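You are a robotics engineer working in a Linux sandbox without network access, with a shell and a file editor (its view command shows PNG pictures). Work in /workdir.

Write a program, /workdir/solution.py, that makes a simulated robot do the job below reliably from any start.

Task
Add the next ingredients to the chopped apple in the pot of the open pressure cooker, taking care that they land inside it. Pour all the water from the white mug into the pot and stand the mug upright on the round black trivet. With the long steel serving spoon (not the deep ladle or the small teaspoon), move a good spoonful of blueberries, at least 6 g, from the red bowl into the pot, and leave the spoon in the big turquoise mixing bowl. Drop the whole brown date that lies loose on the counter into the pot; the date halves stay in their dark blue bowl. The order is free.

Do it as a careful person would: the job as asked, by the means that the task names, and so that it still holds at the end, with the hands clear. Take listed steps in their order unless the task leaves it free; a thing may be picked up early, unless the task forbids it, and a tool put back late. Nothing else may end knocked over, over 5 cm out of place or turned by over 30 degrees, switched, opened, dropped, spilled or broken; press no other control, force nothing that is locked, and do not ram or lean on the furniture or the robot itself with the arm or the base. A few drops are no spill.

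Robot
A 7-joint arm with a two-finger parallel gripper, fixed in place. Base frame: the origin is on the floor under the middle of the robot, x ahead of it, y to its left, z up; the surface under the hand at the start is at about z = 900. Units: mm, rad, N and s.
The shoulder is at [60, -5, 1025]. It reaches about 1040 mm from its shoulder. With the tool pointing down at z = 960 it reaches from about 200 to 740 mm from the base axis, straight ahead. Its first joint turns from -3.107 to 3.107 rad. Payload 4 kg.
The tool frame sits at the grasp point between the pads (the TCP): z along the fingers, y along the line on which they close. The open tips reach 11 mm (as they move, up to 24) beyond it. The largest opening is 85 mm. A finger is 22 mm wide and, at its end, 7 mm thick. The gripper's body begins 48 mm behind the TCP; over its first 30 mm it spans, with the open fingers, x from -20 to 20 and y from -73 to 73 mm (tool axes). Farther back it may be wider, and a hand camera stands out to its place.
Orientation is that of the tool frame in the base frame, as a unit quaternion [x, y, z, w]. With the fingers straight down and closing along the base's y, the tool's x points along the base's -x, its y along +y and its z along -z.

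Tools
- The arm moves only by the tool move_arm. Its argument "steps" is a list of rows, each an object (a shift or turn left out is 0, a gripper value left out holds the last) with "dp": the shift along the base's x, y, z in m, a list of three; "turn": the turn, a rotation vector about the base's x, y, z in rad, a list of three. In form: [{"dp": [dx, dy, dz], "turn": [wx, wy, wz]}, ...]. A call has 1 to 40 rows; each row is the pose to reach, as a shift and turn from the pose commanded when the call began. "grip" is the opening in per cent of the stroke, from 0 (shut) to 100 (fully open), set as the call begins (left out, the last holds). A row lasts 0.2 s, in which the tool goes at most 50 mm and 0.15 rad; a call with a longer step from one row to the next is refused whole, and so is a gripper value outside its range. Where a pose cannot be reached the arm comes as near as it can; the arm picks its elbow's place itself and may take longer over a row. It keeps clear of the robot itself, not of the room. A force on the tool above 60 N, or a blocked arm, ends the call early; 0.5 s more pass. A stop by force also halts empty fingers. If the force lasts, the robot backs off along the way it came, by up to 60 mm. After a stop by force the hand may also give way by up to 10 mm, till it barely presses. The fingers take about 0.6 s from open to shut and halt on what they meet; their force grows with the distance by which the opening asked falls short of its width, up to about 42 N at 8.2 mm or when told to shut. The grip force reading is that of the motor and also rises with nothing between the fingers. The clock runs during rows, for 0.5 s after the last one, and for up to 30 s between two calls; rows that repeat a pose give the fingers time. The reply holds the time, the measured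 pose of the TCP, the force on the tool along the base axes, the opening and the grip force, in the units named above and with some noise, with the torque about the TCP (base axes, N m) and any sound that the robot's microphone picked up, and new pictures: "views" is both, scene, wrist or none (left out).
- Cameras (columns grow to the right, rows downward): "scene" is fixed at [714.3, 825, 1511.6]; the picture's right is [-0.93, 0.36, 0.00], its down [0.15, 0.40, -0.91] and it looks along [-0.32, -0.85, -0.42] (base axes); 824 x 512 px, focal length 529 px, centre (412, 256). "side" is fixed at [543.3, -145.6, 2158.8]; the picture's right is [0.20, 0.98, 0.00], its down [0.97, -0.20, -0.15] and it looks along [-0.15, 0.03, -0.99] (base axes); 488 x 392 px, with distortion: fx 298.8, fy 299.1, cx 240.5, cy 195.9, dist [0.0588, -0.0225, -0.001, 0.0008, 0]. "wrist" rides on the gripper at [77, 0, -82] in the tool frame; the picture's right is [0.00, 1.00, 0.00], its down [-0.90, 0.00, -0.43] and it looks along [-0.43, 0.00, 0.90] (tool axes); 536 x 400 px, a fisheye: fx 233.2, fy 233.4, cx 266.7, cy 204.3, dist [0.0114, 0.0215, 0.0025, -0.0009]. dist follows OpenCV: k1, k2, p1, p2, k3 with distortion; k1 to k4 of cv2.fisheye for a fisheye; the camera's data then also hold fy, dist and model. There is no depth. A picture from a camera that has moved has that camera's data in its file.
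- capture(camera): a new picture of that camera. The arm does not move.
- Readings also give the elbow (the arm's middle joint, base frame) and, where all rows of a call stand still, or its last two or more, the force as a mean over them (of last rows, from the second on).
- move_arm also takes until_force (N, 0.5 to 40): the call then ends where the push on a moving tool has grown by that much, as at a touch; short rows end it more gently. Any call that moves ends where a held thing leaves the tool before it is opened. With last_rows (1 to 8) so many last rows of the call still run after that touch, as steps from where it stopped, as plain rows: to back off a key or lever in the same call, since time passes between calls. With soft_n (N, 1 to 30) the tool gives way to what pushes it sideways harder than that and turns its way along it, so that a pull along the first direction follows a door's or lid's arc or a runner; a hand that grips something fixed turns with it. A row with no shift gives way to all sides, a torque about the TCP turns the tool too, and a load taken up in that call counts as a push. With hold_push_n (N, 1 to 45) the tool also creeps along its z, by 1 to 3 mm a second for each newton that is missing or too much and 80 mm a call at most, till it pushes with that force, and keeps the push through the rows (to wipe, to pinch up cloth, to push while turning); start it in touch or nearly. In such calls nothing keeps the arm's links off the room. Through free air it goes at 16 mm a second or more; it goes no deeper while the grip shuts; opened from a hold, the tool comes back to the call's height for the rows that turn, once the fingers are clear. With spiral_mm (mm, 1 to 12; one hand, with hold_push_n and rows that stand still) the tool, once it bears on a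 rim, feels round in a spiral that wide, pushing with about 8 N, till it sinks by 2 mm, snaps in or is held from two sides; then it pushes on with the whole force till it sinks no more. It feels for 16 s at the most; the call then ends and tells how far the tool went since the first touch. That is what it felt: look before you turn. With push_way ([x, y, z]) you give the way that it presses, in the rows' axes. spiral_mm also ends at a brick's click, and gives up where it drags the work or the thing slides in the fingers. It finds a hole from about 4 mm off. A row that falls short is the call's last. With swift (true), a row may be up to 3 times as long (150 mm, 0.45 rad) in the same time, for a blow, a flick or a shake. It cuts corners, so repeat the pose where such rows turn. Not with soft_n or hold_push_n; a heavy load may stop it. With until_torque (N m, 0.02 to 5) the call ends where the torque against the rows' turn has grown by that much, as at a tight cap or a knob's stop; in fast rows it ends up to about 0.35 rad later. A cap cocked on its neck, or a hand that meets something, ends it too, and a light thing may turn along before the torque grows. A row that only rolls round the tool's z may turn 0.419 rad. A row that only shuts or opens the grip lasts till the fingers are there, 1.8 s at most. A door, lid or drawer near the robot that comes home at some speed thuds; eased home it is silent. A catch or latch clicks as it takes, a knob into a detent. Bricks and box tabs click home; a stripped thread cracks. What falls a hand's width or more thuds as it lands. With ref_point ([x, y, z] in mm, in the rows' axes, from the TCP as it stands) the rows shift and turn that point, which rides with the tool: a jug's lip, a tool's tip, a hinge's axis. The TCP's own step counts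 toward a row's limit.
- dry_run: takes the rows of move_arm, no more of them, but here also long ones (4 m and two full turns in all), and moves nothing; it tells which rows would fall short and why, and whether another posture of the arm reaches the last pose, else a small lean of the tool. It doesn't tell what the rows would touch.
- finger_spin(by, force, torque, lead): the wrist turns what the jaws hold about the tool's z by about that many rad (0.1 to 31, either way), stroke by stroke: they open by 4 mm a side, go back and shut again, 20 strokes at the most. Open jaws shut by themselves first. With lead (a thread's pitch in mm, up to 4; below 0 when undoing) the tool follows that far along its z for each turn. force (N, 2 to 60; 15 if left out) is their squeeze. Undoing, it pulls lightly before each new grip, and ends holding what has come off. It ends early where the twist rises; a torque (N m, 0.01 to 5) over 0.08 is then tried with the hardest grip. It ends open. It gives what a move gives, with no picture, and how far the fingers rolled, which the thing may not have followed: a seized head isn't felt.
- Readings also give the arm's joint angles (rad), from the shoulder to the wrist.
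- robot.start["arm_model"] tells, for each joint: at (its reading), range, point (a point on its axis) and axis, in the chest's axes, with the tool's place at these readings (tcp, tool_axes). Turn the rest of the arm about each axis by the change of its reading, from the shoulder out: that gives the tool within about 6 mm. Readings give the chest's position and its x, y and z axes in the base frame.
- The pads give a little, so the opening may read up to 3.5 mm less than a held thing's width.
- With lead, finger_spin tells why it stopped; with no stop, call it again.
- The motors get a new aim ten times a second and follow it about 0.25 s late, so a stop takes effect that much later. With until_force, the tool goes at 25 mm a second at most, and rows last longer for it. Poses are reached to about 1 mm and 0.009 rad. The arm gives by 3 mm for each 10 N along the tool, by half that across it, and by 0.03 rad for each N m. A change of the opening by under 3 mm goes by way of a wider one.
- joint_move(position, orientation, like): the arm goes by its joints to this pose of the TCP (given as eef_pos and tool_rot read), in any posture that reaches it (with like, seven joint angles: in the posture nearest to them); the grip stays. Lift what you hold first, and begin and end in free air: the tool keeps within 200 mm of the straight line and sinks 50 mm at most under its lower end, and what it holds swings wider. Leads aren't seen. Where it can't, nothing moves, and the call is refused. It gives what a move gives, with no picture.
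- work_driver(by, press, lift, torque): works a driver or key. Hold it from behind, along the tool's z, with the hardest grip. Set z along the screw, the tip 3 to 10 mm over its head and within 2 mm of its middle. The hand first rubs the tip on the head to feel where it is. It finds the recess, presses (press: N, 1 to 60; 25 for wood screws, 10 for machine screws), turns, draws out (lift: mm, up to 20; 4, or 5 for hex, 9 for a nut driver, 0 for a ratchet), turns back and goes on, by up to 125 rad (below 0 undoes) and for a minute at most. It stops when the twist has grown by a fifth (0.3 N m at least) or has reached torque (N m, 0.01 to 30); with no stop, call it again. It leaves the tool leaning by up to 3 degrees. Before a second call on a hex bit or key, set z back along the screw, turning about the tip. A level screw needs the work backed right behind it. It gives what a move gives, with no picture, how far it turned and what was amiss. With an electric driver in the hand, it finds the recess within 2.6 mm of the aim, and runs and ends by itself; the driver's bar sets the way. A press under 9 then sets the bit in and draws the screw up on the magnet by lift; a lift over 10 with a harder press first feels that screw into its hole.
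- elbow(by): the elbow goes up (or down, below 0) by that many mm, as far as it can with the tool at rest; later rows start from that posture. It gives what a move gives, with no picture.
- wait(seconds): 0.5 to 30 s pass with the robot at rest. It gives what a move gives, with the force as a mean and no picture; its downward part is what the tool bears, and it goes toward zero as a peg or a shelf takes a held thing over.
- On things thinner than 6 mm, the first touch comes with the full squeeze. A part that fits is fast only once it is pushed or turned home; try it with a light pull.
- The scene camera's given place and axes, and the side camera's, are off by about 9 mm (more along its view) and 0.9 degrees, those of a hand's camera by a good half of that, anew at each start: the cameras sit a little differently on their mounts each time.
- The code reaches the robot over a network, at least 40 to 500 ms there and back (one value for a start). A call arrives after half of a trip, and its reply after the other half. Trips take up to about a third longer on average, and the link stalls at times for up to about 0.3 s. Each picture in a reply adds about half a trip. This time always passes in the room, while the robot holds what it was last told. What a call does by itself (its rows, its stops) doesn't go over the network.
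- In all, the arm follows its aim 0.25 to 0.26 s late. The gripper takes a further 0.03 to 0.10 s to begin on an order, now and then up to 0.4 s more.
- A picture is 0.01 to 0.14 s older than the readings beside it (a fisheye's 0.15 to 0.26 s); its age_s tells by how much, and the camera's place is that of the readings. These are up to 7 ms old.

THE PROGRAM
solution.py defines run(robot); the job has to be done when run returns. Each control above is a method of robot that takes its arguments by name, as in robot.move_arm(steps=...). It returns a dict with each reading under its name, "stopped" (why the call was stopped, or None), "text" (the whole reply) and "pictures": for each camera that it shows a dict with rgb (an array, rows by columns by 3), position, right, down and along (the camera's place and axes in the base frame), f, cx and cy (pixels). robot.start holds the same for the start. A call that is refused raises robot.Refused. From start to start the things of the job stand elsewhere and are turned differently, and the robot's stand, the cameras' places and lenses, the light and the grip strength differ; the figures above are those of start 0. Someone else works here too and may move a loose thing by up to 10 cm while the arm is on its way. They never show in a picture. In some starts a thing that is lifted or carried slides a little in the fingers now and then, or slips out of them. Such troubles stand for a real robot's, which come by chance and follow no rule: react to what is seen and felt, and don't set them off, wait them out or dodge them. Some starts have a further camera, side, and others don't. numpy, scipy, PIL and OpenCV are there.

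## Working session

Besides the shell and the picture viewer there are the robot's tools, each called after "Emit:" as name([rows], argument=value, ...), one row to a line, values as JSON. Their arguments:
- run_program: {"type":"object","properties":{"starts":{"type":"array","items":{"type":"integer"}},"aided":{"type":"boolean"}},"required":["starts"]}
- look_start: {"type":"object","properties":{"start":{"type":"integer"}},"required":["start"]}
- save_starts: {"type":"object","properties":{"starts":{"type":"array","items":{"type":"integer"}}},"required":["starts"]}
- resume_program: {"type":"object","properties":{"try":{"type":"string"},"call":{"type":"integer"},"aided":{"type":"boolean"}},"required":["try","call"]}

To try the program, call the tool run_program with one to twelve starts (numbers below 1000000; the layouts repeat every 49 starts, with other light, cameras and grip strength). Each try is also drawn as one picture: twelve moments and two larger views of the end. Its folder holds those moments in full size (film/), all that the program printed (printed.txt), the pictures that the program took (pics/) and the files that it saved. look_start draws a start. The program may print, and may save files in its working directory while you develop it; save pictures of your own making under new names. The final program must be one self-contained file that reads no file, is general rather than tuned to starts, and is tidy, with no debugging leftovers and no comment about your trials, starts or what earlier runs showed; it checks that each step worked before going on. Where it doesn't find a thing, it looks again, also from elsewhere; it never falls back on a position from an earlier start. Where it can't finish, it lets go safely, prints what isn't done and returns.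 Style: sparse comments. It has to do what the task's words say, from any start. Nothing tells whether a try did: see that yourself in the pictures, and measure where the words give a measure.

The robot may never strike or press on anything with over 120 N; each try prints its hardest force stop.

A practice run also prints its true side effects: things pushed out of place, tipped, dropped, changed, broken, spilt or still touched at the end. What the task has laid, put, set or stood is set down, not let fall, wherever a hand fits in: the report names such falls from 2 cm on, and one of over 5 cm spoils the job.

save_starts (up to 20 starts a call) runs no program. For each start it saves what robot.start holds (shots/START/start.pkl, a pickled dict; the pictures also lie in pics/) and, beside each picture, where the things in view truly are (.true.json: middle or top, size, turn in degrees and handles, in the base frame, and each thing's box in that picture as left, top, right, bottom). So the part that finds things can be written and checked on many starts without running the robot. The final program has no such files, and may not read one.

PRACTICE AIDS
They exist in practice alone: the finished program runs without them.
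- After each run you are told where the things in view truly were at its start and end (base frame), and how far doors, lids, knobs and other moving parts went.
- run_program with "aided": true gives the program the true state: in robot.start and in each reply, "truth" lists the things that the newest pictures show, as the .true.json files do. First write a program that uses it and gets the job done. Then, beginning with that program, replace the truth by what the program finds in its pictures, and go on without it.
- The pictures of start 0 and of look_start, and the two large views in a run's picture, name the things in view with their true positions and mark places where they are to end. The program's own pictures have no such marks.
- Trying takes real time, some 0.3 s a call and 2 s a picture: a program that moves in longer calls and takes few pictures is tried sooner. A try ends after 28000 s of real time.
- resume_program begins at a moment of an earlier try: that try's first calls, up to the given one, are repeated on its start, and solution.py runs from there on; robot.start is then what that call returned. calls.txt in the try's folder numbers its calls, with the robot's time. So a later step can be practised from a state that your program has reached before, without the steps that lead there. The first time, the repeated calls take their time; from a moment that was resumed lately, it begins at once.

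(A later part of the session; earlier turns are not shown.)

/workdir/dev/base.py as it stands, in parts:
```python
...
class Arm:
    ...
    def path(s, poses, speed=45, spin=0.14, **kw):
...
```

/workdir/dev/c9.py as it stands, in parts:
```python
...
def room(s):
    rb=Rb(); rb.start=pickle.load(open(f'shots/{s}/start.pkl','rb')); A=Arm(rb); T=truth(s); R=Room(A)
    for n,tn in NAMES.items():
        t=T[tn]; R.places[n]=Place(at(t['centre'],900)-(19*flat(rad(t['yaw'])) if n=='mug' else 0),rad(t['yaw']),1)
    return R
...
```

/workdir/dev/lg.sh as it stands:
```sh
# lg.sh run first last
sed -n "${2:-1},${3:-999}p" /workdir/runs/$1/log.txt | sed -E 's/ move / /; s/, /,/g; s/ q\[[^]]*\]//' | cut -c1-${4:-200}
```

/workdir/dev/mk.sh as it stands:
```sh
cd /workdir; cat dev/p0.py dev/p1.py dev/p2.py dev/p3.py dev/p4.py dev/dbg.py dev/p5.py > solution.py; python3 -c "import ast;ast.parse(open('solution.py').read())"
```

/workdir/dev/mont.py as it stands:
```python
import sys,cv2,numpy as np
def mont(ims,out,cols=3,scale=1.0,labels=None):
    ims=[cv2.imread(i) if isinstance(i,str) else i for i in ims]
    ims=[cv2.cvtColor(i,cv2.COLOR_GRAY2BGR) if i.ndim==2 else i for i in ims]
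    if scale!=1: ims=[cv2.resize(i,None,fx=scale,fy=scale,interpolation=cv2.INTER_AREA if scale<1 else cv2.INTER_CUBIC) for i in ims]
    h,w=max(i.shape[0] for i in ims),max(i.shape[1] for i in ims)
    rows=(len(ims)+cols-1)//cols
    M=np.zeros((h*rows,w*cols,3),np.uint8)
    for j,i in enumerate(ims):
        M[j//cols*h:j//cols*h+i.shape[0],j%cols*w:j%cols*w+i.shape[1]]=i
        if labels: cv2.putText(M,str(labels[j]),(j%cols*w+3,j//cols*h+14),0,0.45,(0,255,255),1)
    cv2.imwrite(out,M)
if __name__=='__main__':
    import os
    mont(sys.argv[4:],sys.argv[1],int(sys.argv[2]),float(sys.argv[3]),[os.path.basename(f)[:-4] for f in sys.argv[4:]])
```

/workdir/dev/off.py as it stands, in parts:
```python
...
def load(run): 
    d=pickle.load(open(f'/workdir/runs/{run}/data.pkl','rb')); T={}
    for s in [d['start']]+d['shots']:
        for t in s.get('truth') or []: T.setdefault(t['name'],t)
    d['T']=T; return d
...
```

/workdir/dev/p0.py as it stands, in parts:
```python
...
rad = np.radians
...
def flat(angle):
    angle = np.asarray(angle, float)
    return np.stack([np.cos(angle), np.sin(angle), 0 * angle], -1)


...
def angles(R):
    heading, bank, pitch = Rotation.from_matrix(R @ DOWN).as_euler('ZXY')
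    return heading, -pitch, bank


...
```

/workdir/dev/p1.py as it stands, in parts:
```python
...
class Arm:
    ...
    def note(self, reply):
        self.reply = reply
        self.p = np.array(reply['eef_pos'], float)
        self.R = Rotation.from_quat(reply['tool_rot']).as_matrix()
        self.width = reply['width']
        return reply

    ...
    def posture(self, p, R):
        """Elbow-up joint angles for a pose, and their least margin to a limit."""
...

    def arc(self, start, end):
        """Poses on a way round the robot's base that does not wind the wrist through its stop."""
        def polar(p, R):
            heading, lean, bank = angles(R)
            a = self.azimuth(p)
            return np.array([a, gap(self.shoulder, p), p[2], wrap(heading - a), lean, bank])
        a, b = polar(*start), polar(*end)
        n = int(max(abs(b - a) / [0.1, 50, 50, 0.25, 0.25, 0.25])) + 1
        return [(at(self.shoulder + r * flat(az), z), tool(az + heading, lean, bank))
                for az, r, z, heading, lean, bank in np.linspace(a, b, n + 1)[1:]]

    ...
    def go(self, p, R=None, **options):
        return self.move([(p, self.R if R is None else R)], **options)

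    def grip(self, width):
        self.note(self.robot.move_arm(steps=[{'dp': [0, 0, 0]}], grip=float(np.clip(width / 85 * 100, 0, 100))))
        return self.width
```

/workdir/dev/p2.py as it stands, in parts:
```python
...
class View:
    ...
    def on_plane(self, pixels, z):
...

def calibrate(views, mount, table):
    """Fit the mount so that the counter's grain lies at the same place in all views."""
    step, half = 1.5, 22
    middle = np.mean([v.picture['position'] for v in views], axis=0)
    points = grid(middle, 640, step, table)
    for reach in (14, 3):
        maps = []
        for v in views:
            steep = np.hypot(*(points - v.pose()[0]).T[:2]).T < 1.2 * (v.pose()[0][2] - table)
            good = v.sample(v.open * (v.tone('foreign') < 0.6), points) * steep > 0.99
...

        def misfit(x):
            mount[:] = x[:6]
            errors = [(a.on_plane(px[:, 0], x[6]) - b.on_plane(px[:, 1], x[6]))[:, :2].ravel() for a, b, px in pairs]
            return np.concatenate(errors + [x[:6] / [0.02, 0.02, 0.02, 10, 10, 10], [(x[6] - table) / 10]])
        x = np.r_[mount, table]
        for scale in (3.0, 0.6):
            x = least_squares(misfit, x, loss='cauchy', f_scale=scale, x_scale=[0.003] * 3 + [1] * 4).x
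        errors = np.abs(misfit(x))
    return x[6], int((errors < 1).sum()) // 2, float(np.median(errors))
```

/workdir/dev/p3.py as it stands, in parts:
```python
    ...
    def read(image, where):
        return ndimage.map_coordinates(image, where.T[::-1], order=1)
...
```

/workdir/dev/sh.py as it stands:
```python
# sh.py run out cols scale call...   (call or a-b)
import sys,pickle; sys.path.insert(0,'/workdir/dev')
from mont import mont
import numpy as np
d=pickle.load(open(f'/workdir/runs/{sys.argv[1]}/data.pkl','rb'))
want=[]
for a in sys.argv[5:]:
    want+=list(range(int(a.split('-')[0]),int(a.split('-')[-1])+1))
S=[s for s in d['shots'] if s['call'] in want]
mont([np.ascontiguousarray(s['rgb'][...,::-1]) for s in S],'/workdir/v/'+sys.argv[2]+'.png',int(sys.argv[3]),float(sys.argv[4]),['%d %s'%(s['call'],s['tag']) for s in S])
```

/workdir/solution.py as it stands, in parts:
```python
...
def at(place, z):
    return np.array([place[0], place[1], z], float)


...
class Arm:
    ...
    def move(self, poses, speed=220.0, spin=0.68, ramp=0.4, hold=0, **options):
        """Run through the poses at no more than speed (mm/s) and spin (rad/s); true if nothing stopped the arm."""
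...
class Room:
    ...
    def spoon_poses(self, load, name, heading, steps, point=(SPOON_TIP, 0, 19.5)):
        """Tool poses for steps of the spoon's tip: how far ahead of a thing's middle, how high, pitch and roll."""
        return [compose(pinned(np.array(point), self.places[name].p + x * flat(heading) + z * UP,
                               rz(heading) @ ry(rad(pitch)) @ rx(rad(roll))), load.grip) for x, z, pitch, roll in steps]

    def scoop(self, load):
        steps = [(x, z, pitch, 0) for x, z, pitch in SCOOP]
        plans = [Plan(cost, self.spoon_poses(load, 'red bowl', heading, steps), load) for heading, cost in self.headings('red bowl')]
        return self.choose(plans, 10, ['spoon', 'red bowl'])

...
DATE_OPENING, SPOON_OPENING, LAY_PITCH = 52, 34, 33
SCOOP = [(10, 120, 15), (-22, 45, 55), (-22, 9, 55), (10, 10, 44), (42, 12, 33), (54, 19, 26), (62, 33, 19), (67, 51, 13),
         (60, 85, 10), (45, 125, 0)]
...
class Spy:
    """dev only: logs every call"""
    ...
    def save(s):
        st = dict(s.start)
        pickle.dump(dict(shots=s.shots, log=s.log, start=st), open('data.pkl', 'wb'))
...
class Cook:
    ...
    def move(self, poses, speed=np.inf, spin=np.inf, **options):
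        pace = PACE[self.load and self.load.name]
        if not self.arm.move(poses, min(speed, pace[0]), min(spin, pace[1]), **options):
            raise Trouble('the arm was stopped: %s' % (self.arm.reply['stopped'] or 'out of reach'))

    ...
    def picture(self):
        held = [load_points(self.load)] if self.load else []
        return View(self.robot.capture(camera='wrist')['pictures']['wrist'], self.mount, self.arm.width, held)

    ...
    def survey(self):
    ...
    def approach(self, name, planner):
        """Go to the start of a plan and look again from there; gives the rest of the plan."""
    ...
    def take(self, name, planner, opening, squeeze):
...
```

View /workdir/v/a.png

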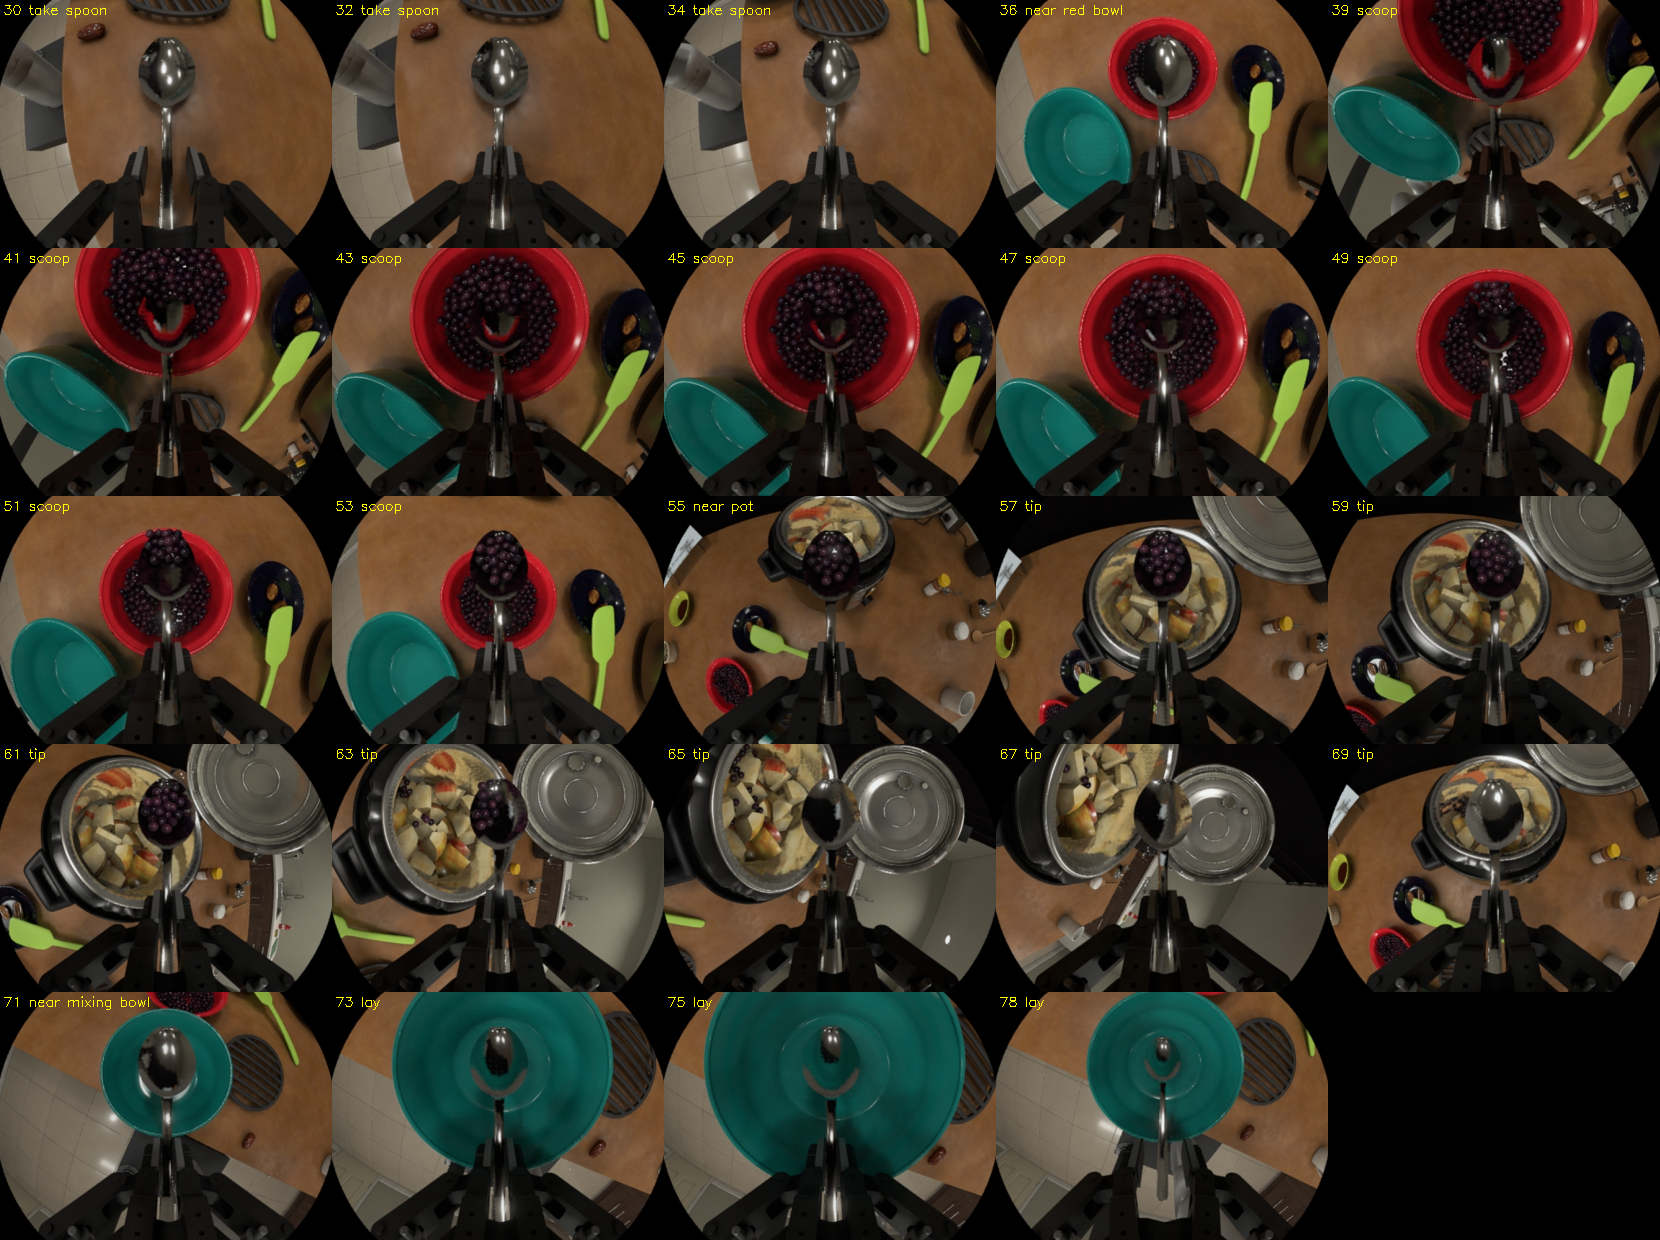

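```bash
cd /workdir; cat > dev/zoom.py <<'E'
# zoom.py out  run:call ...
import sys,pickle; sys.path.insert(0,'/workdir/dev')
from mont import mont
import numpy as np
ims=[];L=[]
for a in sys.argv[2:]:
    run,c=a.split(':'); d=pickle.load(open(f'/workdir/runs/{run}/data.pkl','rb'))
    s=[s for s in d['shots'] if s['call']==int(c)][0]
    ims.append(np.ascontiguousarray(((s['rgb'][30:190,200:335,::-1]/255.)**0.55*255).astype('u1'))); L.append(a)
mont(ims,'/workdir/v/'+sys.argv[1]+'.png',4,3.2,L)
E
python3 dev/zoom.py a 009_start9:51 009_start9:53 009_start9:57 009_start9:61
```

```text
(no output)
```

View /workdir/v/a.png

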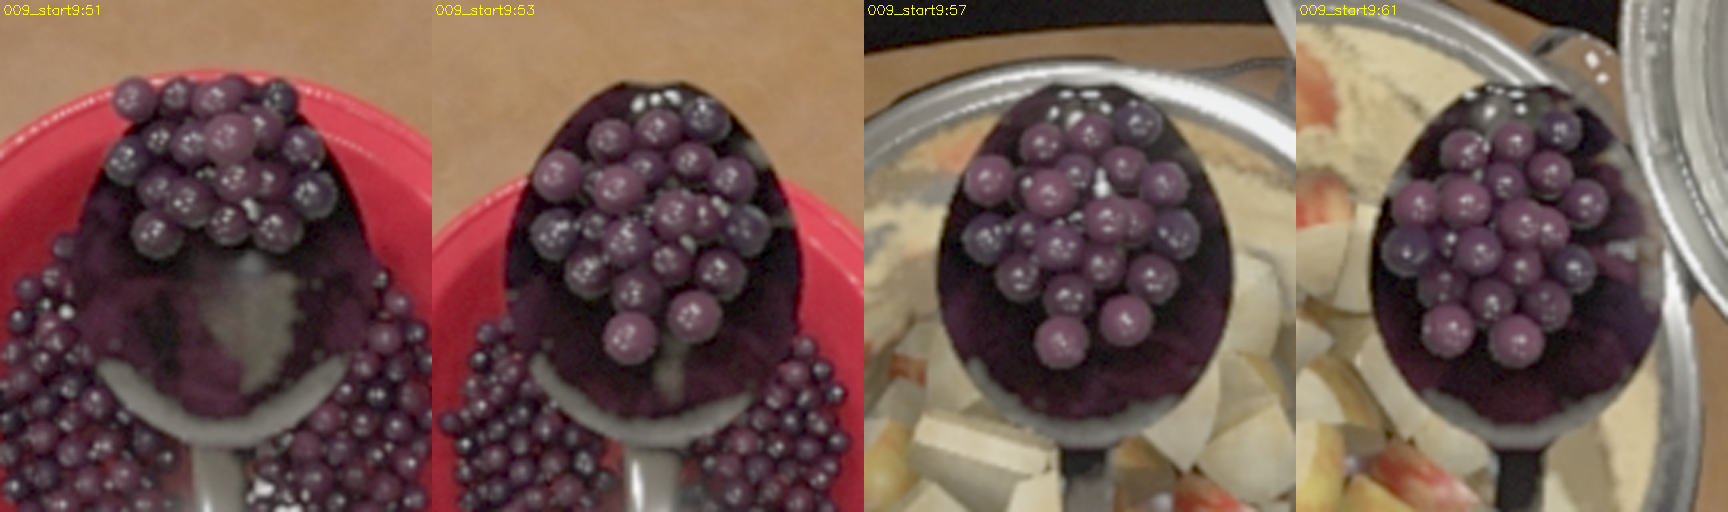

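```bash
cd /workdir; python3 - <<'E'
import pickle
d=pickle.load(open('/workdir/runs/007_start7/data.pkl','rb'))
print(d['log'][124][3]['text']); print(d['log'][124][3].keys())
for i,l in enumerate(d['log']):
    if 'mean force' in l[3]: print(i+1,l[3]['mean force'],l[3]['wrist_force'])
E
cat > dev/t5.py <<'E'
def run(robot):
    start = dict(robot.start)
    def weigh(n, sec):
        R = [robot.wait(seconds=sec) for _ in range(n)]
        key = 'mean force' if 'mean force' in R[0] else 'wrist_force'
        F = np.array([r[key] for r in R], float); M = np.array([r['moment'] for r in R], float)
        print(key, 'Fz', F[:, 2].mean().round(3), '+-', (F[:, 2].std() / n ** .5).round(3), 'thirds', [x.mean().round(3) for x in np.array_split(F[:, 2], 3)], 'M', M.mean(0).round(4))
    weigh(24, 4)
    R = Rotation.from_quat(robot.wait(seconds=0.5)['tool_rot']).as_matrix(); h = angles(R)[0]
    side = flat(h + np.pi / 2)
    def rows(a, b): return [{'dp': (flat(h) * 0.02 * f).tolist(), 'turn': (side * rad(60) * f).tolist()} for f in np.linspace(a, b, 15)[1:]]
    robot.capture(camera='wrist')
    robot.move_arm(steps=rows(0, 1)); robot.wait(seconds=1); robot.move_arm(steps=rows(0, -1))
    robot.capture(camera='wrist')
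    weigh(24, 4)
E
cat dev/p0.py dev/t5.py > solution.py
```

```text
time_s: 225.0
eef_pos: [780.3, -128.7, 1214.6]
tool_rot: [-0.614, 0.476, -0.06, 0.626]
wrist_force: [-0.7, 0.1, -3.0]
mean force: [-0.07, -0.18, -3.03]
moment: [-0.08, 0.03, 0.0]
width: 79.1
finger_force: 36.1
joint angles: [-0.918, 0.997, -1.042, 0.831, -0.487, 1.068, -0.744]
elbow: [265.5, -284.4, 1260.0]
chest position: [-0.1, 0.0, 1024.8]
chest axes: [[1.0, 0.0, -0.0001], [0.0, 1.0, 0.0], [0.0001, 0.0, 1.0]]
dict_keys(['stopped', 'text', 'time_s', 'eef_pos', 'tool_rot', 'wrist_force', 'mean force', 'moment', 'width', 'finger_force', 'joint angles', 'elbow', 'chest position', 'chest axes'])
28 [0.25, 0.46, -0.05] [-0.2, 0.3, -0.2]
30 [-0.04, 0.02, 0.35] [-0.1, -0.1, 0.3]
32 [-0.08, 0.08, 0.26] [0.5, -0.3, -0.6]
37 [0.02, -0.25, -0.17] [0.7, -0.8, 0.3]
45 [-0.29, 0.02, -0.06] [0.0, -0.2, 0.1]
47 [0.33, 0.14, 1.49] [1.1, 0.3, 2.3]
49 [0.2, -0.05, 0.4] [0.1, 0.2, -0.1]
55 [-0.04, 0.25, 0.02] [0.5, -0.6, -0.4]
57 [0.13, 0.08, -0.18] [-0.1, -0.3, 0.1]
59 [0.03, 0.13, -0.02] [-0.1, -0.1, -0.5]
61 [-0.12, -0.21, -0.1] [0.0, -0.7, -0.4]
63 [0.08, -0.08, -0.08] [-0.6, 1.0, 0.0]
65 [0.34, -0.17, 0.13] [0.1, -0.2, 0.8]
67 [0.05, 0.34, 0.06] [-0.2, 0.2, 0.3]
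69 [0.18, 0.16, 0.33] [0.3, -0.2, -0.9]
75 [0.29, -0.22, 0.09] [0.9, -0.1, 0.1]
77 [0.12, 0.02, -0.22] [-0.7, 0.8, 0.6]
79 [0.04, 0.24, 0.06] [0.5, 0.8, 0.2]
81 [0.04, -0.01, -0.05] [-0.4, 0.4, 0.7]
83 [-0.06, -0.12, 0.21] [0.1, 0.3, -0.4]
93 [-0.3, 0.11, -0.02] [0.3, -0.6, 0.1]
100 [-0.08, -0.1, -0.15] [0.5, 0.7, 0.0]
102 [-0.04, -0.06, 0.14] [0.5, -0.2, 0.1]
104 [-0.01, -0.08, -4.52] [0.4, -0.3, -4.9]
108 [-0.28, -0.16, -4.61] [0.2, 0.8, -4.2]
110 [-0.05, -0.04, -4.51] [-0.3, 0.9, -5.8]
113 [-0.19, -0.25, -4.64] [-0.9, -1.5, -5.1]
116 [0.16, 0.0, -3.71] [0.0, -0.1, -3.4]
119 [-0.17, 0.06, -3.15] [-0.1, -0.2, -2.8]
122 [-0.08, -0.16, -2.64] [0.4, 0.2, -2.7]
125 [-0.07, -0.18, -3.03] [-0.7, 0.1, -3.0]
126 [-0.28, -0.13, -2.59] [-0.7, 0.3, -2.4]
132 [-0.13, -0.09, -0.49] [0.7, -0.4, -0.1]
```

Emit:
resume_program(try="009_start9", call=52, aided=true)

```text
start 9: the program ran to its end; ended at 342 s after 54 calls; force stops 0; side effects: spilled 6 ml or g; serving spoon is still touched; something was spilt; picture: runs/010_start9/film.png
truly, at the start (base frame, mm): mug middle [309.0, -478.0, 947.0], turned -137.0 degrees; inner pot middle [782.0, -100.0, 1056.0], turned -57.0 degrees; trivet middle [390.0, 20.0, 909.0], turned -90.0 degrees; serving spoon middle [296.0, -234.0, 911.0], turned 74.0 degrees; blueberry bowl middle [480.0, 240.0, 928.0], turned -90.0 degrees; mixing bowl middle [280.0, 190.0, 943.0], turned -90.0 degrees; date middle [243.0, -43.0, 910.0], turned -8.0 degrees; spatula middle [567.0, 15.0, 927.0], turned 64.0 degrees; pressure key middle [659.0, -136.0, 1053.0], slid to -0.0 (shut 0.0, open 2.0); steam key middle [659.0, -136.0, 1032.0], slid to -0.0 (shut 0.0, open 2.0); stop key middle [659.0, -136.0, 1004.0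], slid to -0.0 (shut 0.0, open 2.0); apple piece middle [715.0, -76.0, 1047.0], turned -58.0 degrees; minutes dial middle [669.0, -175.0, 976.0], turned to 0.0 degrees (shut 0.0, open 270.0); apple piece middle [717.0, -128.0, 1040.0], turned 76.0 degrees; apple piece middle [722.0, -94.0, 1025.0], turned -108.0 degrees; apple piece middle [735.0, -126.0, 1057.0], turned 129.0 degrees
truly, at the end (base frame, mm): mug middle [309.0, -478.0, 947.0], turned -137.0 degrees; inner pot middle [782.0, -100.0, 1056.0], turned -57.0 degrees; trivet middle [390.0, 20.0, 909.0], turned -90.0 degrees; serving spoon middle [434.0, 160.0, 1016.0], turned 60.0 degrees; blueberry bowl middle [480.0, 240.0, 928.0], turned -90.0 degrees; mixing bowl middle [280.0, 190.0, 943.0], turned -90.0 degrees; date middle [243.0, -43.0, 910.0], turned -8.0 degrees; spatula middle [567.0, 15.0, 927.0], turned 64.0 degrees; date bowl middle [643.0, 142.0, 919.0], turned -90.0 degrees; date half middle [653.0, 157.0, 912.0], turned 26.0 degrees; date half middle [653.0, 123.0, 912.0], turned 0.0 degrees; apple piece middle [715.0, -76.0, 1047.0], turned -58.0 degrees; apple piece middle [741.0, -55.0, 1031.0], turned -137.0 degrees; apple piece middle [752.0, -45.0, 1050.0], turned -147.0 degrees; apple piece middle [722.0, -94.0, 1025.0], turned -108.0 degrees; apple piece middle [777.0, -31.0, 1048.0], turned -123.0 degrees
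truly, parts that move: pressure key slides from 0 (shut) to 2 (open) mm: -0 at the start, -0 to -0 on the way, -0 at the end; steam key slides from 0 (shut) to 2 (open) mm: -0 at the start, -0 to -0 on the way, -0 at the end; stop key slides from 0 (shut) to 2 (open) mm: -0 at the start, -0 to -0 on the way, -0 at the end; minutes dial turns from 0 (shut) to 270 (open) degrees: 0 at the start, 0 to 0 on the way, 0 at the end; dial turns from 0 (shut) to 355 (open) degrees: 0 at the start, 0 to 0 on the way, 0 at the end; start key slides from 0 (shut) to 2 (open) mm: -0 at the start, -0 to -0 on the way, -0 at the end
mean force Fz -0.961 +- 0.015 thirds [np.float64(-0.984), np.float64(-0.964), np.float64(-0.936)] M [-0.0383  0.0179 -0.0063]
mean force Fz -0.867 +- 0.014 thirds [np.float64(-0.856), np.float64(-0.854), np.float64(-0.891)] M [-0.04    0.0167 -0.0042]
```

```bash
cd /workdir
ls runs; cat dev/p5.py | head -120; cat dev/p4.py | sed -n 1,110p
```

```text
003_start0
004_start0
004_start14
004_start2
004_start27
004_start31
004_start37
004_start5
004_start6
004_start7
004_start9
005_start10
006_start7
007_start7
008_start0
009_start9
010_start9


# ---------------------------------------------------------------- the job

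class Trouble(Exception):
    pass


PACE = {None: (220, 0.68), 'date': (180, 0.6), 'spoon': (120, 0.45), 'mug': (120, 0.45)}


class Cook:
    def __init__(self, robot):
        self.robot, self.arm = robot, Arm(robot)
        self.room = Room(self.arm)
        self.mount, self.load = np.zeros(6), None

    def move(self, poses, speed=np.inf, spin=np.inf, **options):
        pace = PACE[self.load and self.load.name]
        if not self.arm.move(poses, min(speed, pace[0]), min(spin, pace[1]), **options):
            raise Trouble('the arm was stopped: %s' % (self.arm.reply['stopped'] or 'out of reach'))

    def feel(self, poses, force, **options):
        """Move gently; true if something was touched on the way."""
        return not self.arm.move(poses, 25, 0.25, ramp=0, until_force=force, **options)

    def travel(self, pose):
        self.move(need(self.room.route(pose, self.load), 'no free way'), hold=1)

    def picture(self):
        held = [load_points(self.load)] if self.load else []
        return View(self.robot.capture(camera='wrist')['pictures']['wrist'], self.mount, self.arm.width, held)

    def sweep(self, stops):
        views = []
        for azimuth, radius, height, heading, lean in stops:
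            pose = at(self.arm.shoulder + radius * flat(rad(azimuth)), self.room.table + height), tool(rad(azimuth + heading), rad(lean))
            self.move(self.arm.arc(self.arm.pose, pose), hold=1)
            views.append(self.picture())
        return views

    def survey(self):
        self.arm.jump(at(self.arm.shoulder + 400 * flat(0), self.room.table + 350), tool(0, rad(50)))
        views = self.sweep([(a, 400, 350, 0, 50) for a in (-45, 0, 45)] + [(a, 400, 350, 0, 20) for a in (60, 25, -10, -45, -80)])
        pot = need(search(views, 'pot', self.room.table, self.arm.shoulder, 950), 'no pot')
        a = np.degrees(self.arm.azimuth(pot.p))
        views += self.sweep([(a - 45, 450, 250, 75, 15), (a - 30, 420, 250, -75, 15), (a - 25, 360, 250, 0, 0)])
        self.room.table, inliers, error = calibrate(views, self.mount, self.room.table)
        self.robot.say('calib', self.room.table, inliers, error, self.mount.round(3))
        for name in SHAPES:
            place = search(views, name, self.room.table, self.arm.shoulder, 950 if name == 'pot' else 800)
            if place:
                self.room.places[name] = self.oriented(views, name, place)
                self.robot.seen(name, self.room.places[name])

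    def oriented(self, views, name, place):
        finder = {'mug': mug_handle, 'pot': cooker_lid}.get(name)
        return finder(views, place)[0] if finder else place

    def find(self, name):
        self.robot.tag = 'find ' + name
        self.travel(need(self.room.viewpoint(name, self.load), 'no view').poses[0])
        view = self.picture()
        place = need(search([view], name, self.room.table, self.room.places[name].p, 140), 'no ' + name)
        self.room.places[name] = self.oriented([view], name, refine(view, name, place))
        self.robot.seen(name, self.room.places[name])

    def approach(self, name, planner):
        """Go to the start of a plan and look again from there; gives the rest of the plan."""
        if not self.load:
            self.find(name)
        plan = need(planner(), 'no room at the ' + name)
        self.robot.tag = 'near ' + name
        self.travel(plan.poses[0])
        old = self.room.places[name]
        new = refine(self.picture(), name, old)
        self.robot.seen(name, new)
        if new.score < 0.3 or gap(new.p, old.p) > 8:
            return plan.poses[1:]
        self.room.places[name] = new
        change = compose(frame(new), inverse(frame(old)))
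        return [compose(change, pose) for pose in plan.poses[1:]]

    def take(self, name, planner, opening, squeeze):
        for attempt in range(3):
            poses = self.approach(name, planner)
            self.robot.tag = 'take ' + name
            start = self.arm.pose
            self.arm.grip(opening)
            if self.feel(poses, 4):
                self.robot.say('TOUCH')
            old = self.room.places[name]
            new = refine(self.picture(), name, old)
            self.robot.seen(name, new)
            if new.score > 0.3 and gap(new.p, old.p) < 8:
                break
            self.move(poses[-2::-1] + [start], 60)
        self.arm.grip(squeeze)
        self.load = Load(name, compose(inverse(frame(self.room.places.pop(name))), self.arm.pose))
        self.picture()
        self.move([shifted(self.arm.pose, 40 * UP)], 60, hold=3)
        self.picture()

    def add_date(self):
        self.take('date', self.room.take_date, DATE_OPENING, 16)
        poses = self.approach('pot', lambda: self.room.drop_date(self.load))
        self.move(poses, 120, hold=1)
        self.arm.grip(DATE_OPENING)
        self.load = None
        self.picture()
        self.move(poses[-2::-1] + [shifted(poses[0], 60 * UP - 80 * flat(angles(self.arm.R)[0]))])
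        self.picture()

    def add_berries(self):
        self.take('spoon', self.room.take_spoon, SPOON_OPENING, 0)
        poses = self.approach('red bowl', lambda: self.room.scoop(self.load))
        self.robot.tag = 'scoop'
        self.move(poses[:1])
        for pose in poses[1:]:
            self.move([pose], 40, 0.3, hold=2)


# ---------------------------------------------------------------- planning

# Each thing as upright tubes in its own frame: x, y, inner radius, outer radius, height.
TUBES = {
    'mug': [(0, 0, 0, 40, 95), (50, 0, 0, 9, 88), (68, 0, 0, 9, 88)],
    'date': [(-9, 0, 0, 13, 19), (9, 0, 0, 13, 19)],
    'spoon': [(s, 0, 0, spoon_half_width(s) + 3, spoon_height(s) + 2) for s in range(-126, 120, 18)],
    'trivet': [(0, 0, 0, 90, TRIVET_HEIGHT)],
    'red bowl': [(0, 0, 76, 88, 55), (0, 0, 0, 80, 26)],
    'mixing bowl': [(0, 0, 94, 106, 86), (0, 0, 80, 106, 40)],
    'pot': [(0, 0, 88, 137, POT_HEIGHT + 2), (0, 0, 0, 155, 190), (-130, 0, 0, 40, 220)]
    + [(163, y, 0, 35, 335 + np.sqrt(121 ** 2 - (1.2 * y) ** 2)) for y in range(-100, 101, 25)],
}
BODIES = {
    'date': np.vstack([oval(21, 12, z, 10)[0] for z in (0, 19)]),
    'spoon': np.vstack([spoon_outline()[0][::2], oval(26, 17, 4, 12)[0] + [90, 0, 0], [[92, 0, 0]]]),
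    'mug': np.vstack([oval(39, 39, z, 16)[0] for z in (0, 32, 64, 95)] + [box_points((48, 77, -7, 7, 12, 87), 20)]),
}
Load = namedtuple('Load', 'name grip')
Plan = namedtuple('Plan', 'cost poses load', defaults=[None])


def frame(place):
    return place.p, rz(place.yaw)


def load_points(load):
    """A held thing's surface in the tool frame; its grip is the tool's pose in the thing's frame."""
    return (BODIES[load.name] - load.grip[0]) @ load.grip[1]


def low_grip(x, height, width, heading, lean):
    """A grip on something flat, with the pads just off the counter."""
    z = 2.5 + fingertip(width) * np.cos(lean) + 11 * np.sin(lean)
    return at([x, 0] - (z - height) * np.tan(lean) * flat(heading)[:2], z), tool(heading, lean)


class Room:
    """Where things stand, and which ways of doing a step keep the hand clear of them."""

    def __init__(self, arm):
        self.arm, self.table, self.places, self.clutter = arm, 900.0, {}, []

    def tubes(self, skip):
        tubes = self.clutter + [(*self.arm.shoulder[:2], 0, 60, 250)]
        for name, place in self.places.items():
            if name not in skip:
                tubes += [(*(place.p + rz(place.yaw) @ at(tube, 0))[:2], *tube[2:]) for tube in TUBES[name]]
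        return np.array(tubes)

    def clearance(self, points, tubes, enough):
        points = points[points[:, 2].argsort()] - [0, 0, self.table]
        outside = np.maximum(points[:, :2].min(0) - tubes[:, :2], tubes[:, :2] - points[:, :2].max(0)).max(1)
        for x, y, inner, outer, top in tubes[(outside < tubes[:, 3] + enough) & (tubes[:, 4] + enough > points[0, 2])]:
            low = points[:np.searchsorted(points[:, 2], top + enough)]
            r = np.hypot(low[:, 0] - x, low[:, 1] - y)
            side = np.maximum(np.maximum(inner - r, r - outer), 0)
            enough = np.hypot(side, np.maximum(low[:, 2] - top, 0)).min(initial=enough)
        return enough

    def choose(self, plans, width, skip=(), enough=15.0, load_skips=(), then=None):
        """The plan that does best on its own cost, on clearance and on joint travel; None if none is safe."""
        tubes, load_tubes = self.tubes(skip), self.tubes((*skip, *load_skips))
        best = Plan(np.inf, None)
        for plan in sorted(plans, key=lambda plan: plan.cost):
            if plan.cost >= best.cost:
                break
            margin = min(self.arm.posture(*pose)[1] for pose in plan.poses)
            cost = plan.cost + 60 * max(0.2 - margin, 0)
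            if margin < 0.03 or cost >= best.cost:
                continue
            room = self.clearance(np.vstack([p + hand_points(width) @ R.T for p, R in plan.poses]), tubes, enough)
            if plan.load and room > 3:
                body = load_points(plan.load)
                room = self.clearance(np.vstack([p + body @ R.T for p, R in plan.poses]), load_tubes, room)
            cost += 30 * (1 - room / enough)
            if room > 3 and cost < best.cost:
                cost += then(plan) if then else 0
                best = plan._replace(cost=cost) if cost < best.cost else best
        return best if best.poses else None

    def headings(self, name, step=15):
        """Headings at a thing, with a small cost for turning away from the radial one."""
        radial = self.arm.azimuth(self.places[name].p)
        return [(radial + rad(a), abs(a) / 30) for a in range(-165, 166, step)]

    def route(self, end, load):
        """A way to a pose: up, in toward the base if need be, round, out and down."""
        def moved(pose, z, radius=np.inf):
            r = min(gap(self.arm.shoulder, pose[0]), radius)
            return at(self.arm.shoulder + r * flat(self.arm.azimuth(pose[0])), z), pose[1]
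        plans, start = [], self.arm.pose
        for (i, height), (j, radius) in product(enumerate((60, 150, 220, 300, 380)), enumerate((np.inf, 540, 450, 380))):
            a, b = (max(pose[0][2], self.table + height) for pose in (start, end))
            stops = [moved(start, a), moved(start, a, radius), moved(end, b, radius), moved(end, b)]
            poses = stops[:1] + [pose for pair in zip(stops, stops[1:]) for pose in self.arm.arc(*pair)]
            plans.append(Plan(0.5 * i + 0.4 * j, poses, load))
        plan = self.choose(plans, round(self.arm.width), [load.name] if load else [], enough=35)
        return plan and plan.poses + [end]

    def viewpoint(self, name, load):
        """A pose that shows a thing whole, clear of the fingers and of what they hold."""
        shape, plans = SHAPES[name], []
        target = self.places[name].p + shape.z * UP
        sight = turn([0, -0.3 if load is None else 0.2, 0]) @ [0, 0, 1]
        for (heading, cost), lean, more in product(self.headings(name, 30), (15, 35, 55), (0, 60, 120)):
            R = rz(heading) @ load.grip[1] if load else tool(heading, rad(lean))
            R = rz(heading - angles(R)[0]) @ R
```

```bash
cd /workdir; cat > dev/t6.py <<'E'
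def run(robot):
    robot = Spy(robot)
    try:
        c = Cook(robot); c.survey(); c.room.table = 900.0
        c.room.places = {n: p._replace(p=at(p.p, 900)) for n, p in c.room.places.items()}
        c.take('spoon', c.room.take_spoon, SPOON_OPENING, 0)
        poses = c.approach('red bowl', lambda: c.room.scoop(c.load)); h = angles(poses[0][1])[0]
        P = lambda steps: c.room.spoon_poses(c.load, 'red bowl', h, [(x, z, p, 0) for x, z, p in steps])
        A = SCOOP[1:-2]
        C = [(-28, 45, 58), (-28, 9, 58), (5, 8, 44), (40, 9, 31), (54, 12, 26), (62, 22, 21), (68, 34, 15), (73, 48, 9)]
        D = [(-20, 45, 48), (-12, 9, 46), (20, 9, 35), (45, 10, 28), (56, 14, 24), (60, 22, 20), (62, 34, 14), (62, 48, 8)]
        for name, path, speed in [('C40', C, 40), ('A40', A, 40), ('C90', C, 90), ('D60', D, 60), ('C20', C, 20), ('D120', D, 120)]:
            robot.tag = name
            c.move(P(path[:1])); c.move(P(path[1:2]), 30); c.move(P(path[2:] + [(62, 68, 0), (50, 80, -4)]), speed, speed / 110)
            c.move(P([(45, 100, 0)]), 60, hold=2); c.picture()
            c.move(P([(40, 70, 5), (25, 45, 25), (10, 32, 45), (0, 32, 62)]), 60, 0.4, hold=2)
    except Trouble as trouble:
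        print('Not done:', trouble)
    finally:
        robot.save()
E
sh dev/mk.sh; cat dev/t6.py >> solution.py
```

```text
(no output)
```

Emit:
run_program(starts=[9], aided=true)

```text
start 9: the program ran to its end; ended at 110 s after 45 calls; force stops 0; side effects: serving spoon is still touched; picture: runs/011_start9/film.png
truly, at the start (base frame, mm): mug middle [309.0, -478.0, 947.0], turned -137.0 degrees; inner pot middle [782.0, -100.0, 1056.0], turned -57.0 degrees; trivet middle [390.0, 20.0, 909.0], turned -90.0 degrees; serving spoon middle [296.0, -234.0, 911.0], turned 74.0 degrees; blueberry bowl middle [480.0, 240.0, 928.0], turned -90.0 degrees; mixing bowl middle [280.0, 190.0, 943.0], turned -90.0 degrees; date middle [243.0, -43.0, 910.0], turned -8.0 degrees; spatula middle [567.0, 15.0, 927.0], turned 64.0 degrees; pressure key middle [659.0, -136.0, 1053.0], slid to -0.0 (shut 0.0, open 2.0); steam key middle [659.0, -136.0, 1032.0], slid to -0.0 (shut 0.0, open 2.0); stop key middle [659.0, -136.0, 1004.0], slid to -0.0 (shut 0.0, open 2.0); apple piece middle [715.0, -76.0, 1047.0], turned -58.0 degrees; minutes dial middle [669.0, -175.0, 976.0], turned to 0.0 degrees (shut 0.0, open 270.0); apple piece middle [717.0, -128.0, 1040.0], turned 76.0 degrees; apple piece middle [722.0, -94.0, 1025.0], turned -108.0 degrees; apple piece middle [735.0, -126.0, 1057.0], turned 129.0 degrees
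truly, at the end (base frame, mm): mug middle [309.0, -478.0, 947.0], turned -137.0 degrees; inner pot middle [782.0, -100.0, 1056.0], turned -57.0 degrees; trivet middle [390.0, 20.0, 909.0], turned -90.0 degrees; serving spoon middle [450.0, 132.0, 1053.0], turned 78.0 degrees; blueberry bowl middle [480.0, 240.0, 928.0], turned -90.0 degrees; mixing bowl middle [280.0, 190.0, 943.0], turned -90.0 degrees; date middle [243.0, -43.0, 910.0], turned -8.0 degrees; spatula middle [567.0, 15.0, 927.0], turned 64.0 degrees; date bowl middle [643.0, 142.0, 919.0], turned -90.0 degrees; date half middle [653.0, 157.0, 912.0], turned 26.0 degrees; date half middle [653.0, 123.0, 912.0], turned 0.0 degrees; apple piece middle [715.0, -76.0, 1047.0], turned -58.0 degrees; apple piece middle [741.0, -55.0, 1031.0], turned -137.0 degrees; pressure key middle [659.0, -136.0, 1053.0], slid to -0.0 (shut 0.0, open 2.0); steam key middle [659.0, -136.0, 1032.0], slid to -0.0 (shut 0.0, open 2.0); apple piece middle [752.0, -45.0, 1050.0], turned -147.0 degrees
truly, parts that move: pressure key slides from 0 (shut) to 2 (open) mm: -0 at the start, -0 to -0 on the way, -0 at the end; steam key slides from 0 (shut) to 2 (open) mm: -0 at the start, -0 to -0 on the way, -0 at the end; stop key slides from 0 (shut) to 2 (open) mm: -0 at the start, -0 to -0 on the way, -0 at the end; minutes dial turns from 0 (shut) to 270 (open) degrees: 0 at the start, 0 to 0 on the way, 0 at the end; dial turns from 0 (shut) to 355 (open) degrees: 0 at the start, 0 to 0 on the way, 0 at the end; start key slides from 0 (shut) to 2 (open) mm: -0 at the start, -0 to -0 on the way, -0 at the end; simmer key slides from 0 (shut) to 2 (open) mm: -0 at the start, -0 to -0 on the way, -0 at the end; warm key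 slides from 0 (shut) to 2 (open) mm: -0 at the start, -0 to -0 on the way, -0 at the end
Not done: the arm was stopped: out of reach
```

```bash
cd /workdir; sed -n '28,60p' runs/011_start9/log.txt | sed -E 's/ move / /; s/, /,/g' | cut -c1-260; python3 - <<'E'
import pickle
d=pickle.load(open('/workdir/runs/011_start9/data.pkl','rb'))
print([(s['call'],s['tag']) for s in d['shots']][-5:])
E
```

```text
SEEN take spoon spoon [ 299.6 -233.2  900. ] yaw 75 score 0.06 err [10.6 84.8] dyaw 2
  #31 t81 p[296.1,-236.2,1009.7] h73 l35 b-0 F[0.3,-1.3,0.0] M[0.0,0.0,-0.02] w34.5 f0.0 q[1.2,-1.1,1.4,1.7,0.4,1.6,1.5] 
  #32 t86 p[274.3,-197.4,1103.9] h-60 l15 b0 F[0.4,0.9,0.6] M[-0.03,0.01,-0.04] w34.5 f0.1 q[-0.2,-0.3,0.3,1.9,0.2,1.3,-0.6] 
SEEN find spoon spoon [ 289.3 -315.6  900. ] yaw 72 score 0.72 err [0.3 2.4] dyaw -1
  #34 t92 p[287.8,-315.8,1008.7] h72 l25 b-0 F[0.0,0.4,-0.1] M[-0.03,-0.05,0.01] w34.5 f0.0 q[1.2,-0.9,1.7,1.5,0.4,1.6,1.8] 
SEEN near spoon spoon [ 289.4 -316.3  900. ] yaw 72 score 0.60 err [0.4 1.7] dyaw -1
  #36 t93 p[287.8,-315.7,1008.8] h72 l25 b-0 F[0.7,-0.2,-0.6] M[0.0,0.01,0.03] w34.5 f0.1 q[1.2,-0.9,1.7,1.5,0.4,1.6,1.8] 
  #37 t97 p[289.8,-318.2,929.8] h72 l25 b-0 F[-0.2,0.3,0.0] M[-0.01,0.03,0.03] w34.5 f0.0 q[1.2,-1.0,1.8,1.6,0.5,1.4,1.7] 
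SEEN take spoon spoon [ 291.1 -315.9  900. ] yaw 74 score 0.50 err [2.1 2.1] dyaw 1
  #39 t98 p[290.1,-317.5,930.3] h73 l25 b0 F[-0.2,0.2,2.3] M[0.04,-0.03,0.0] w9.9 f32.1 q[1.3,-1.0,1.8,1.6,0.5,1.4,1.7] 
  #41 t101 p[290.1,-317.3,970.7] h73 l25 b0 F[-0.4,-0.4,-0.6] M[-0.06,0.0,-0.02] w9.9 f31.4 q[1.2,-0.9,1.8,1.6,0.5,1.5,1.8] 
  #43 t108 p[449.7,127.3,1065.4] h75 l10 b0 F[0.0,-0.2,-1.2] M[-0.03,-0.03,0.04] w9.9 f31.8 q[2.4,-0.4,1.9,1.6,0.2,1.3,0.8] 
SEEN near red bowl red bowl [480.3 238.5 900. ] yaw 0 score 0.86 err [ 0.3 -1.5] dyaw 90
  #45 t110 p[455.9,146.1,1064.7] h75 l-25 b0 F[1.0,-0.2,-1.0] M[-0.01,-0.01,-0.02] w9.9 f32.0 q[3.1,-0.8,1.8,1.3,0.9,2.1,0.2] out of reach,approached as far as the arm can: row 9 (row 9: joint 1,6 at its end (1 is at the shoulder); short by 2.0 mm and 0.052 ra
[(35, 'near spoon'), (38, 'take spoon'), (40, 'take spoon'), (42, 'take spoon'), (44, 'near red bowl')]
```

```bash
cd /workdir
python3 - <<'E'
s=open('dev/p1.py').read()
s=s.replace('''    def arc(self''','''    def hops(self, poses):
        """Those of the poses that are needed for moves by the joints to stay near the way."""
        kept = poses[:1]
        for pose, after in zip(poses, poses[1:]):
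            if max(abs(self.posture(*after)[0] - self.posture(*kept[-1])[0]) / [1.0, 0.5, 1, 0.5, 0.6, 0.5, 1.2]) > 1:
                kept.append(pose)
        return kept[1:] + poses[-1:]

    def raise_elbow(self):
        q = self.posture(*self.pose)[0]
        if q is not None and self.reply['elbow'][2] < self.shoulder[2] + self.links[0] * np.cos(q[1]) - 20:
            self.note(self.robot.elbow(by=300))

    def arc(self''')
s=s.replace('''    def move(self''','''    def reaches(self, poses):
        poses = poses[::-(len(poses) // 40 + 1)][::-1]
        return 'fall short' not in self.robot.dry_run(steps=self.rows(poses, self.pose))['text']

    def move(self''')
a=s.index("    def go("); b=s.index("    def grip(")
s=s[:a]+s[b:]
open('dev/p1.py','w').write(s)

s=open('dev/p2.py').read()
s=s.replace('''def calibrate(views, mount, table):
    """Fit the mount so that the counter's grain lies at the same place in all views."""''','''def calibrate(views, mount, table):
    """Fit the mount so that the counter's grain lies at the same place in all views; gives how many patches agree."""''')
a=s.index("        def misfit(x):")
s=s[:a]+'''        def misfit(x):
            mount[:] = x
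            errors = [(a.on_plane(px[:, 0], table) - b.on_plane(px[:, 1], table))[:, :2].ravel() for a, b, px in pairs]
            return np.concatenate(errors + [x / [0.02, 0.02, 0.02, 10, 10, 10]])
        for scale in (3.0, 0.6):
            fit = least_squares(misfit, mount.copy(), loss='cauchy', f_scale=scale, x_scale=[0.003] * 3 + [1] * 3)
            mount[:] = fit.x
    return int((np.abs(fit.fun) < 1).sum()) // 2
'''
open('dev/p2.py','w').write(s)
E
grep -n "dry_run" -A3 runs/00[345]*/printed.txt | head -20; python3 - <<'E'
import pickle,glob
for f in glob.glob('/workdir/runs/00[345]*/data.pkl'):
    d=pickle.load(open(f,'rb'))
    for l in d['log']:
        if l[0]=='dry_run': print(l[3]); break
E
grep -rh "in reach\|fall short" runs/*/printed.txt | head -5
```

```text
{'stopped': None, 'text': 'would fall short: row 1, 2 (row 1: joint 4 at its end (1 is at the shoulder); short by 173.0 mm and 0.0 rad; no clear posture reaches the last pose from here)', 'would fall short': 'row 1, 2 (row 1: joint 4 at its end (1 is at the shoulder); short by 173.0 mm and 0.0 rad; no clear posture reaches the last pose from here)', 'truth': [{'name': 'mug', 'centre': [292.0, -472.0, 947.0], 'size': [116.0, 78.0, 95.0], 'yaw': -175.0, 'tilt': 0, 'foot_top_z': [900.0, 995.0], 'handles': [[239.0, -476.0, 955.0]]}, {'name': 'inner pot', 'centre': [782.0, -150.0, 1056.0], 'size': [199.0, 199.0, 137.0], 'yaw': -57.0, 'tilt': 0, 'foot_top_z': [988.0, 1125.0]}, {'name': 'trivet', 'centre': [390.0, -30.0, 909.0], 'size': [180.0, 180.0, 18.0], 'yaw': -90.0, 'tilt': 0, 'foot_top_z': [900.0, 918.0]}, {'name': 'serving spoon', 'centre': [270.0, -250.0, 911.0], 'size': [268.0, 57.0, 21.0], 'yaw': -90.0, 'tilt': 0, 'foot_top_z': [900.0, 922.0], 'handles': [[270.0, -213.0, 910.0]]}, {'name':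 'blueberry bowl', 'centre': [493.0, 284.0, 928.0], 'size': [177.0, 174.0, 55.0], 'yaw': -93.0, 'tilt': 0, 'foot_top_z': [900.0, 955.0]}, {'name': 'mixing bowl', 'centre': [280.0, 140.0, 943.0], 'size': [212.0, 209.0, 86.0], 'yaw': -90.0, 'tilt': 0, 'foot_top_z': [900.0, 986.0]}, {'name': 'date', 'centre': [344.0, -203.0, 910.0], 'size': [42.0, 25.0, 19.0], 'yaw': 154.0, 'tilt': 0, 'foot_top_z': [900.0, 919.0]}], 'pictures': {}}
{'stopped': None, 'text': 'every row is in reach', 'every row is in reach': '', 'truth': [{'name': 'mug', 'centre': [292.0, -472.0, 947.0], 'size': [116.0, 78.0, 95.0], 'yaw': -175.0, 'tilt': 0, 'foot_top_z': [900.0, 995.0], 'handles': [[239.0, -476.0, 955.0]]}, {'name': 'inner pot', 'centre': [782.0, -150.0, 1056.0], 'size': [199.0, 199.0, 137.0], 'yaw': -57.0, 'tilt': 0, 'foot_top_z': [988.0, 1125.0]}, {'name': 'trivet', 'centre': [390.0, -30.0, 909.0], 'size': [180.0, 180.0, 18.0], 'yaw': -90.0, 'tilt': 0, 'foot_top_z': [900.0, 918.0]}, {'name': 'serving spoon', 'centre': [270.0, -250.0, 911.0], 'size': [268.0, 57.0, 21.0], 'yaw': -90.0, 'tilt': 0, 'foot_top_z': [900.0, 922.0], 'handles': [[270.0, -213.0, 910.0]]}, {'name': 'blueberry bowl', 'centre': [493.0, 284.0, 928.0], 'size': [177.0, 174.0, 55.0], 'yaw': -93.0, 'tilt': 0, 'foot_top_z': [900.0, 955.0]}, {'name': 'mixing bowl', 'centre': [280.0, 140.0, 943.0], 'size': [212.0, 209.0, 86.0], 'yaw': -90.0, 'tilt': 0, 'foot_top_z': [900.0, 986.0]}, {'name': 'date', 'centre': [344.0, -203.0, 910.0], 'size': [42.0, 25.0, 19.0], 'yaw': 154.0, 'tilt': 0, 'foot_top_z': [900.0, 919.0]}], 'pictures': {}}
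```

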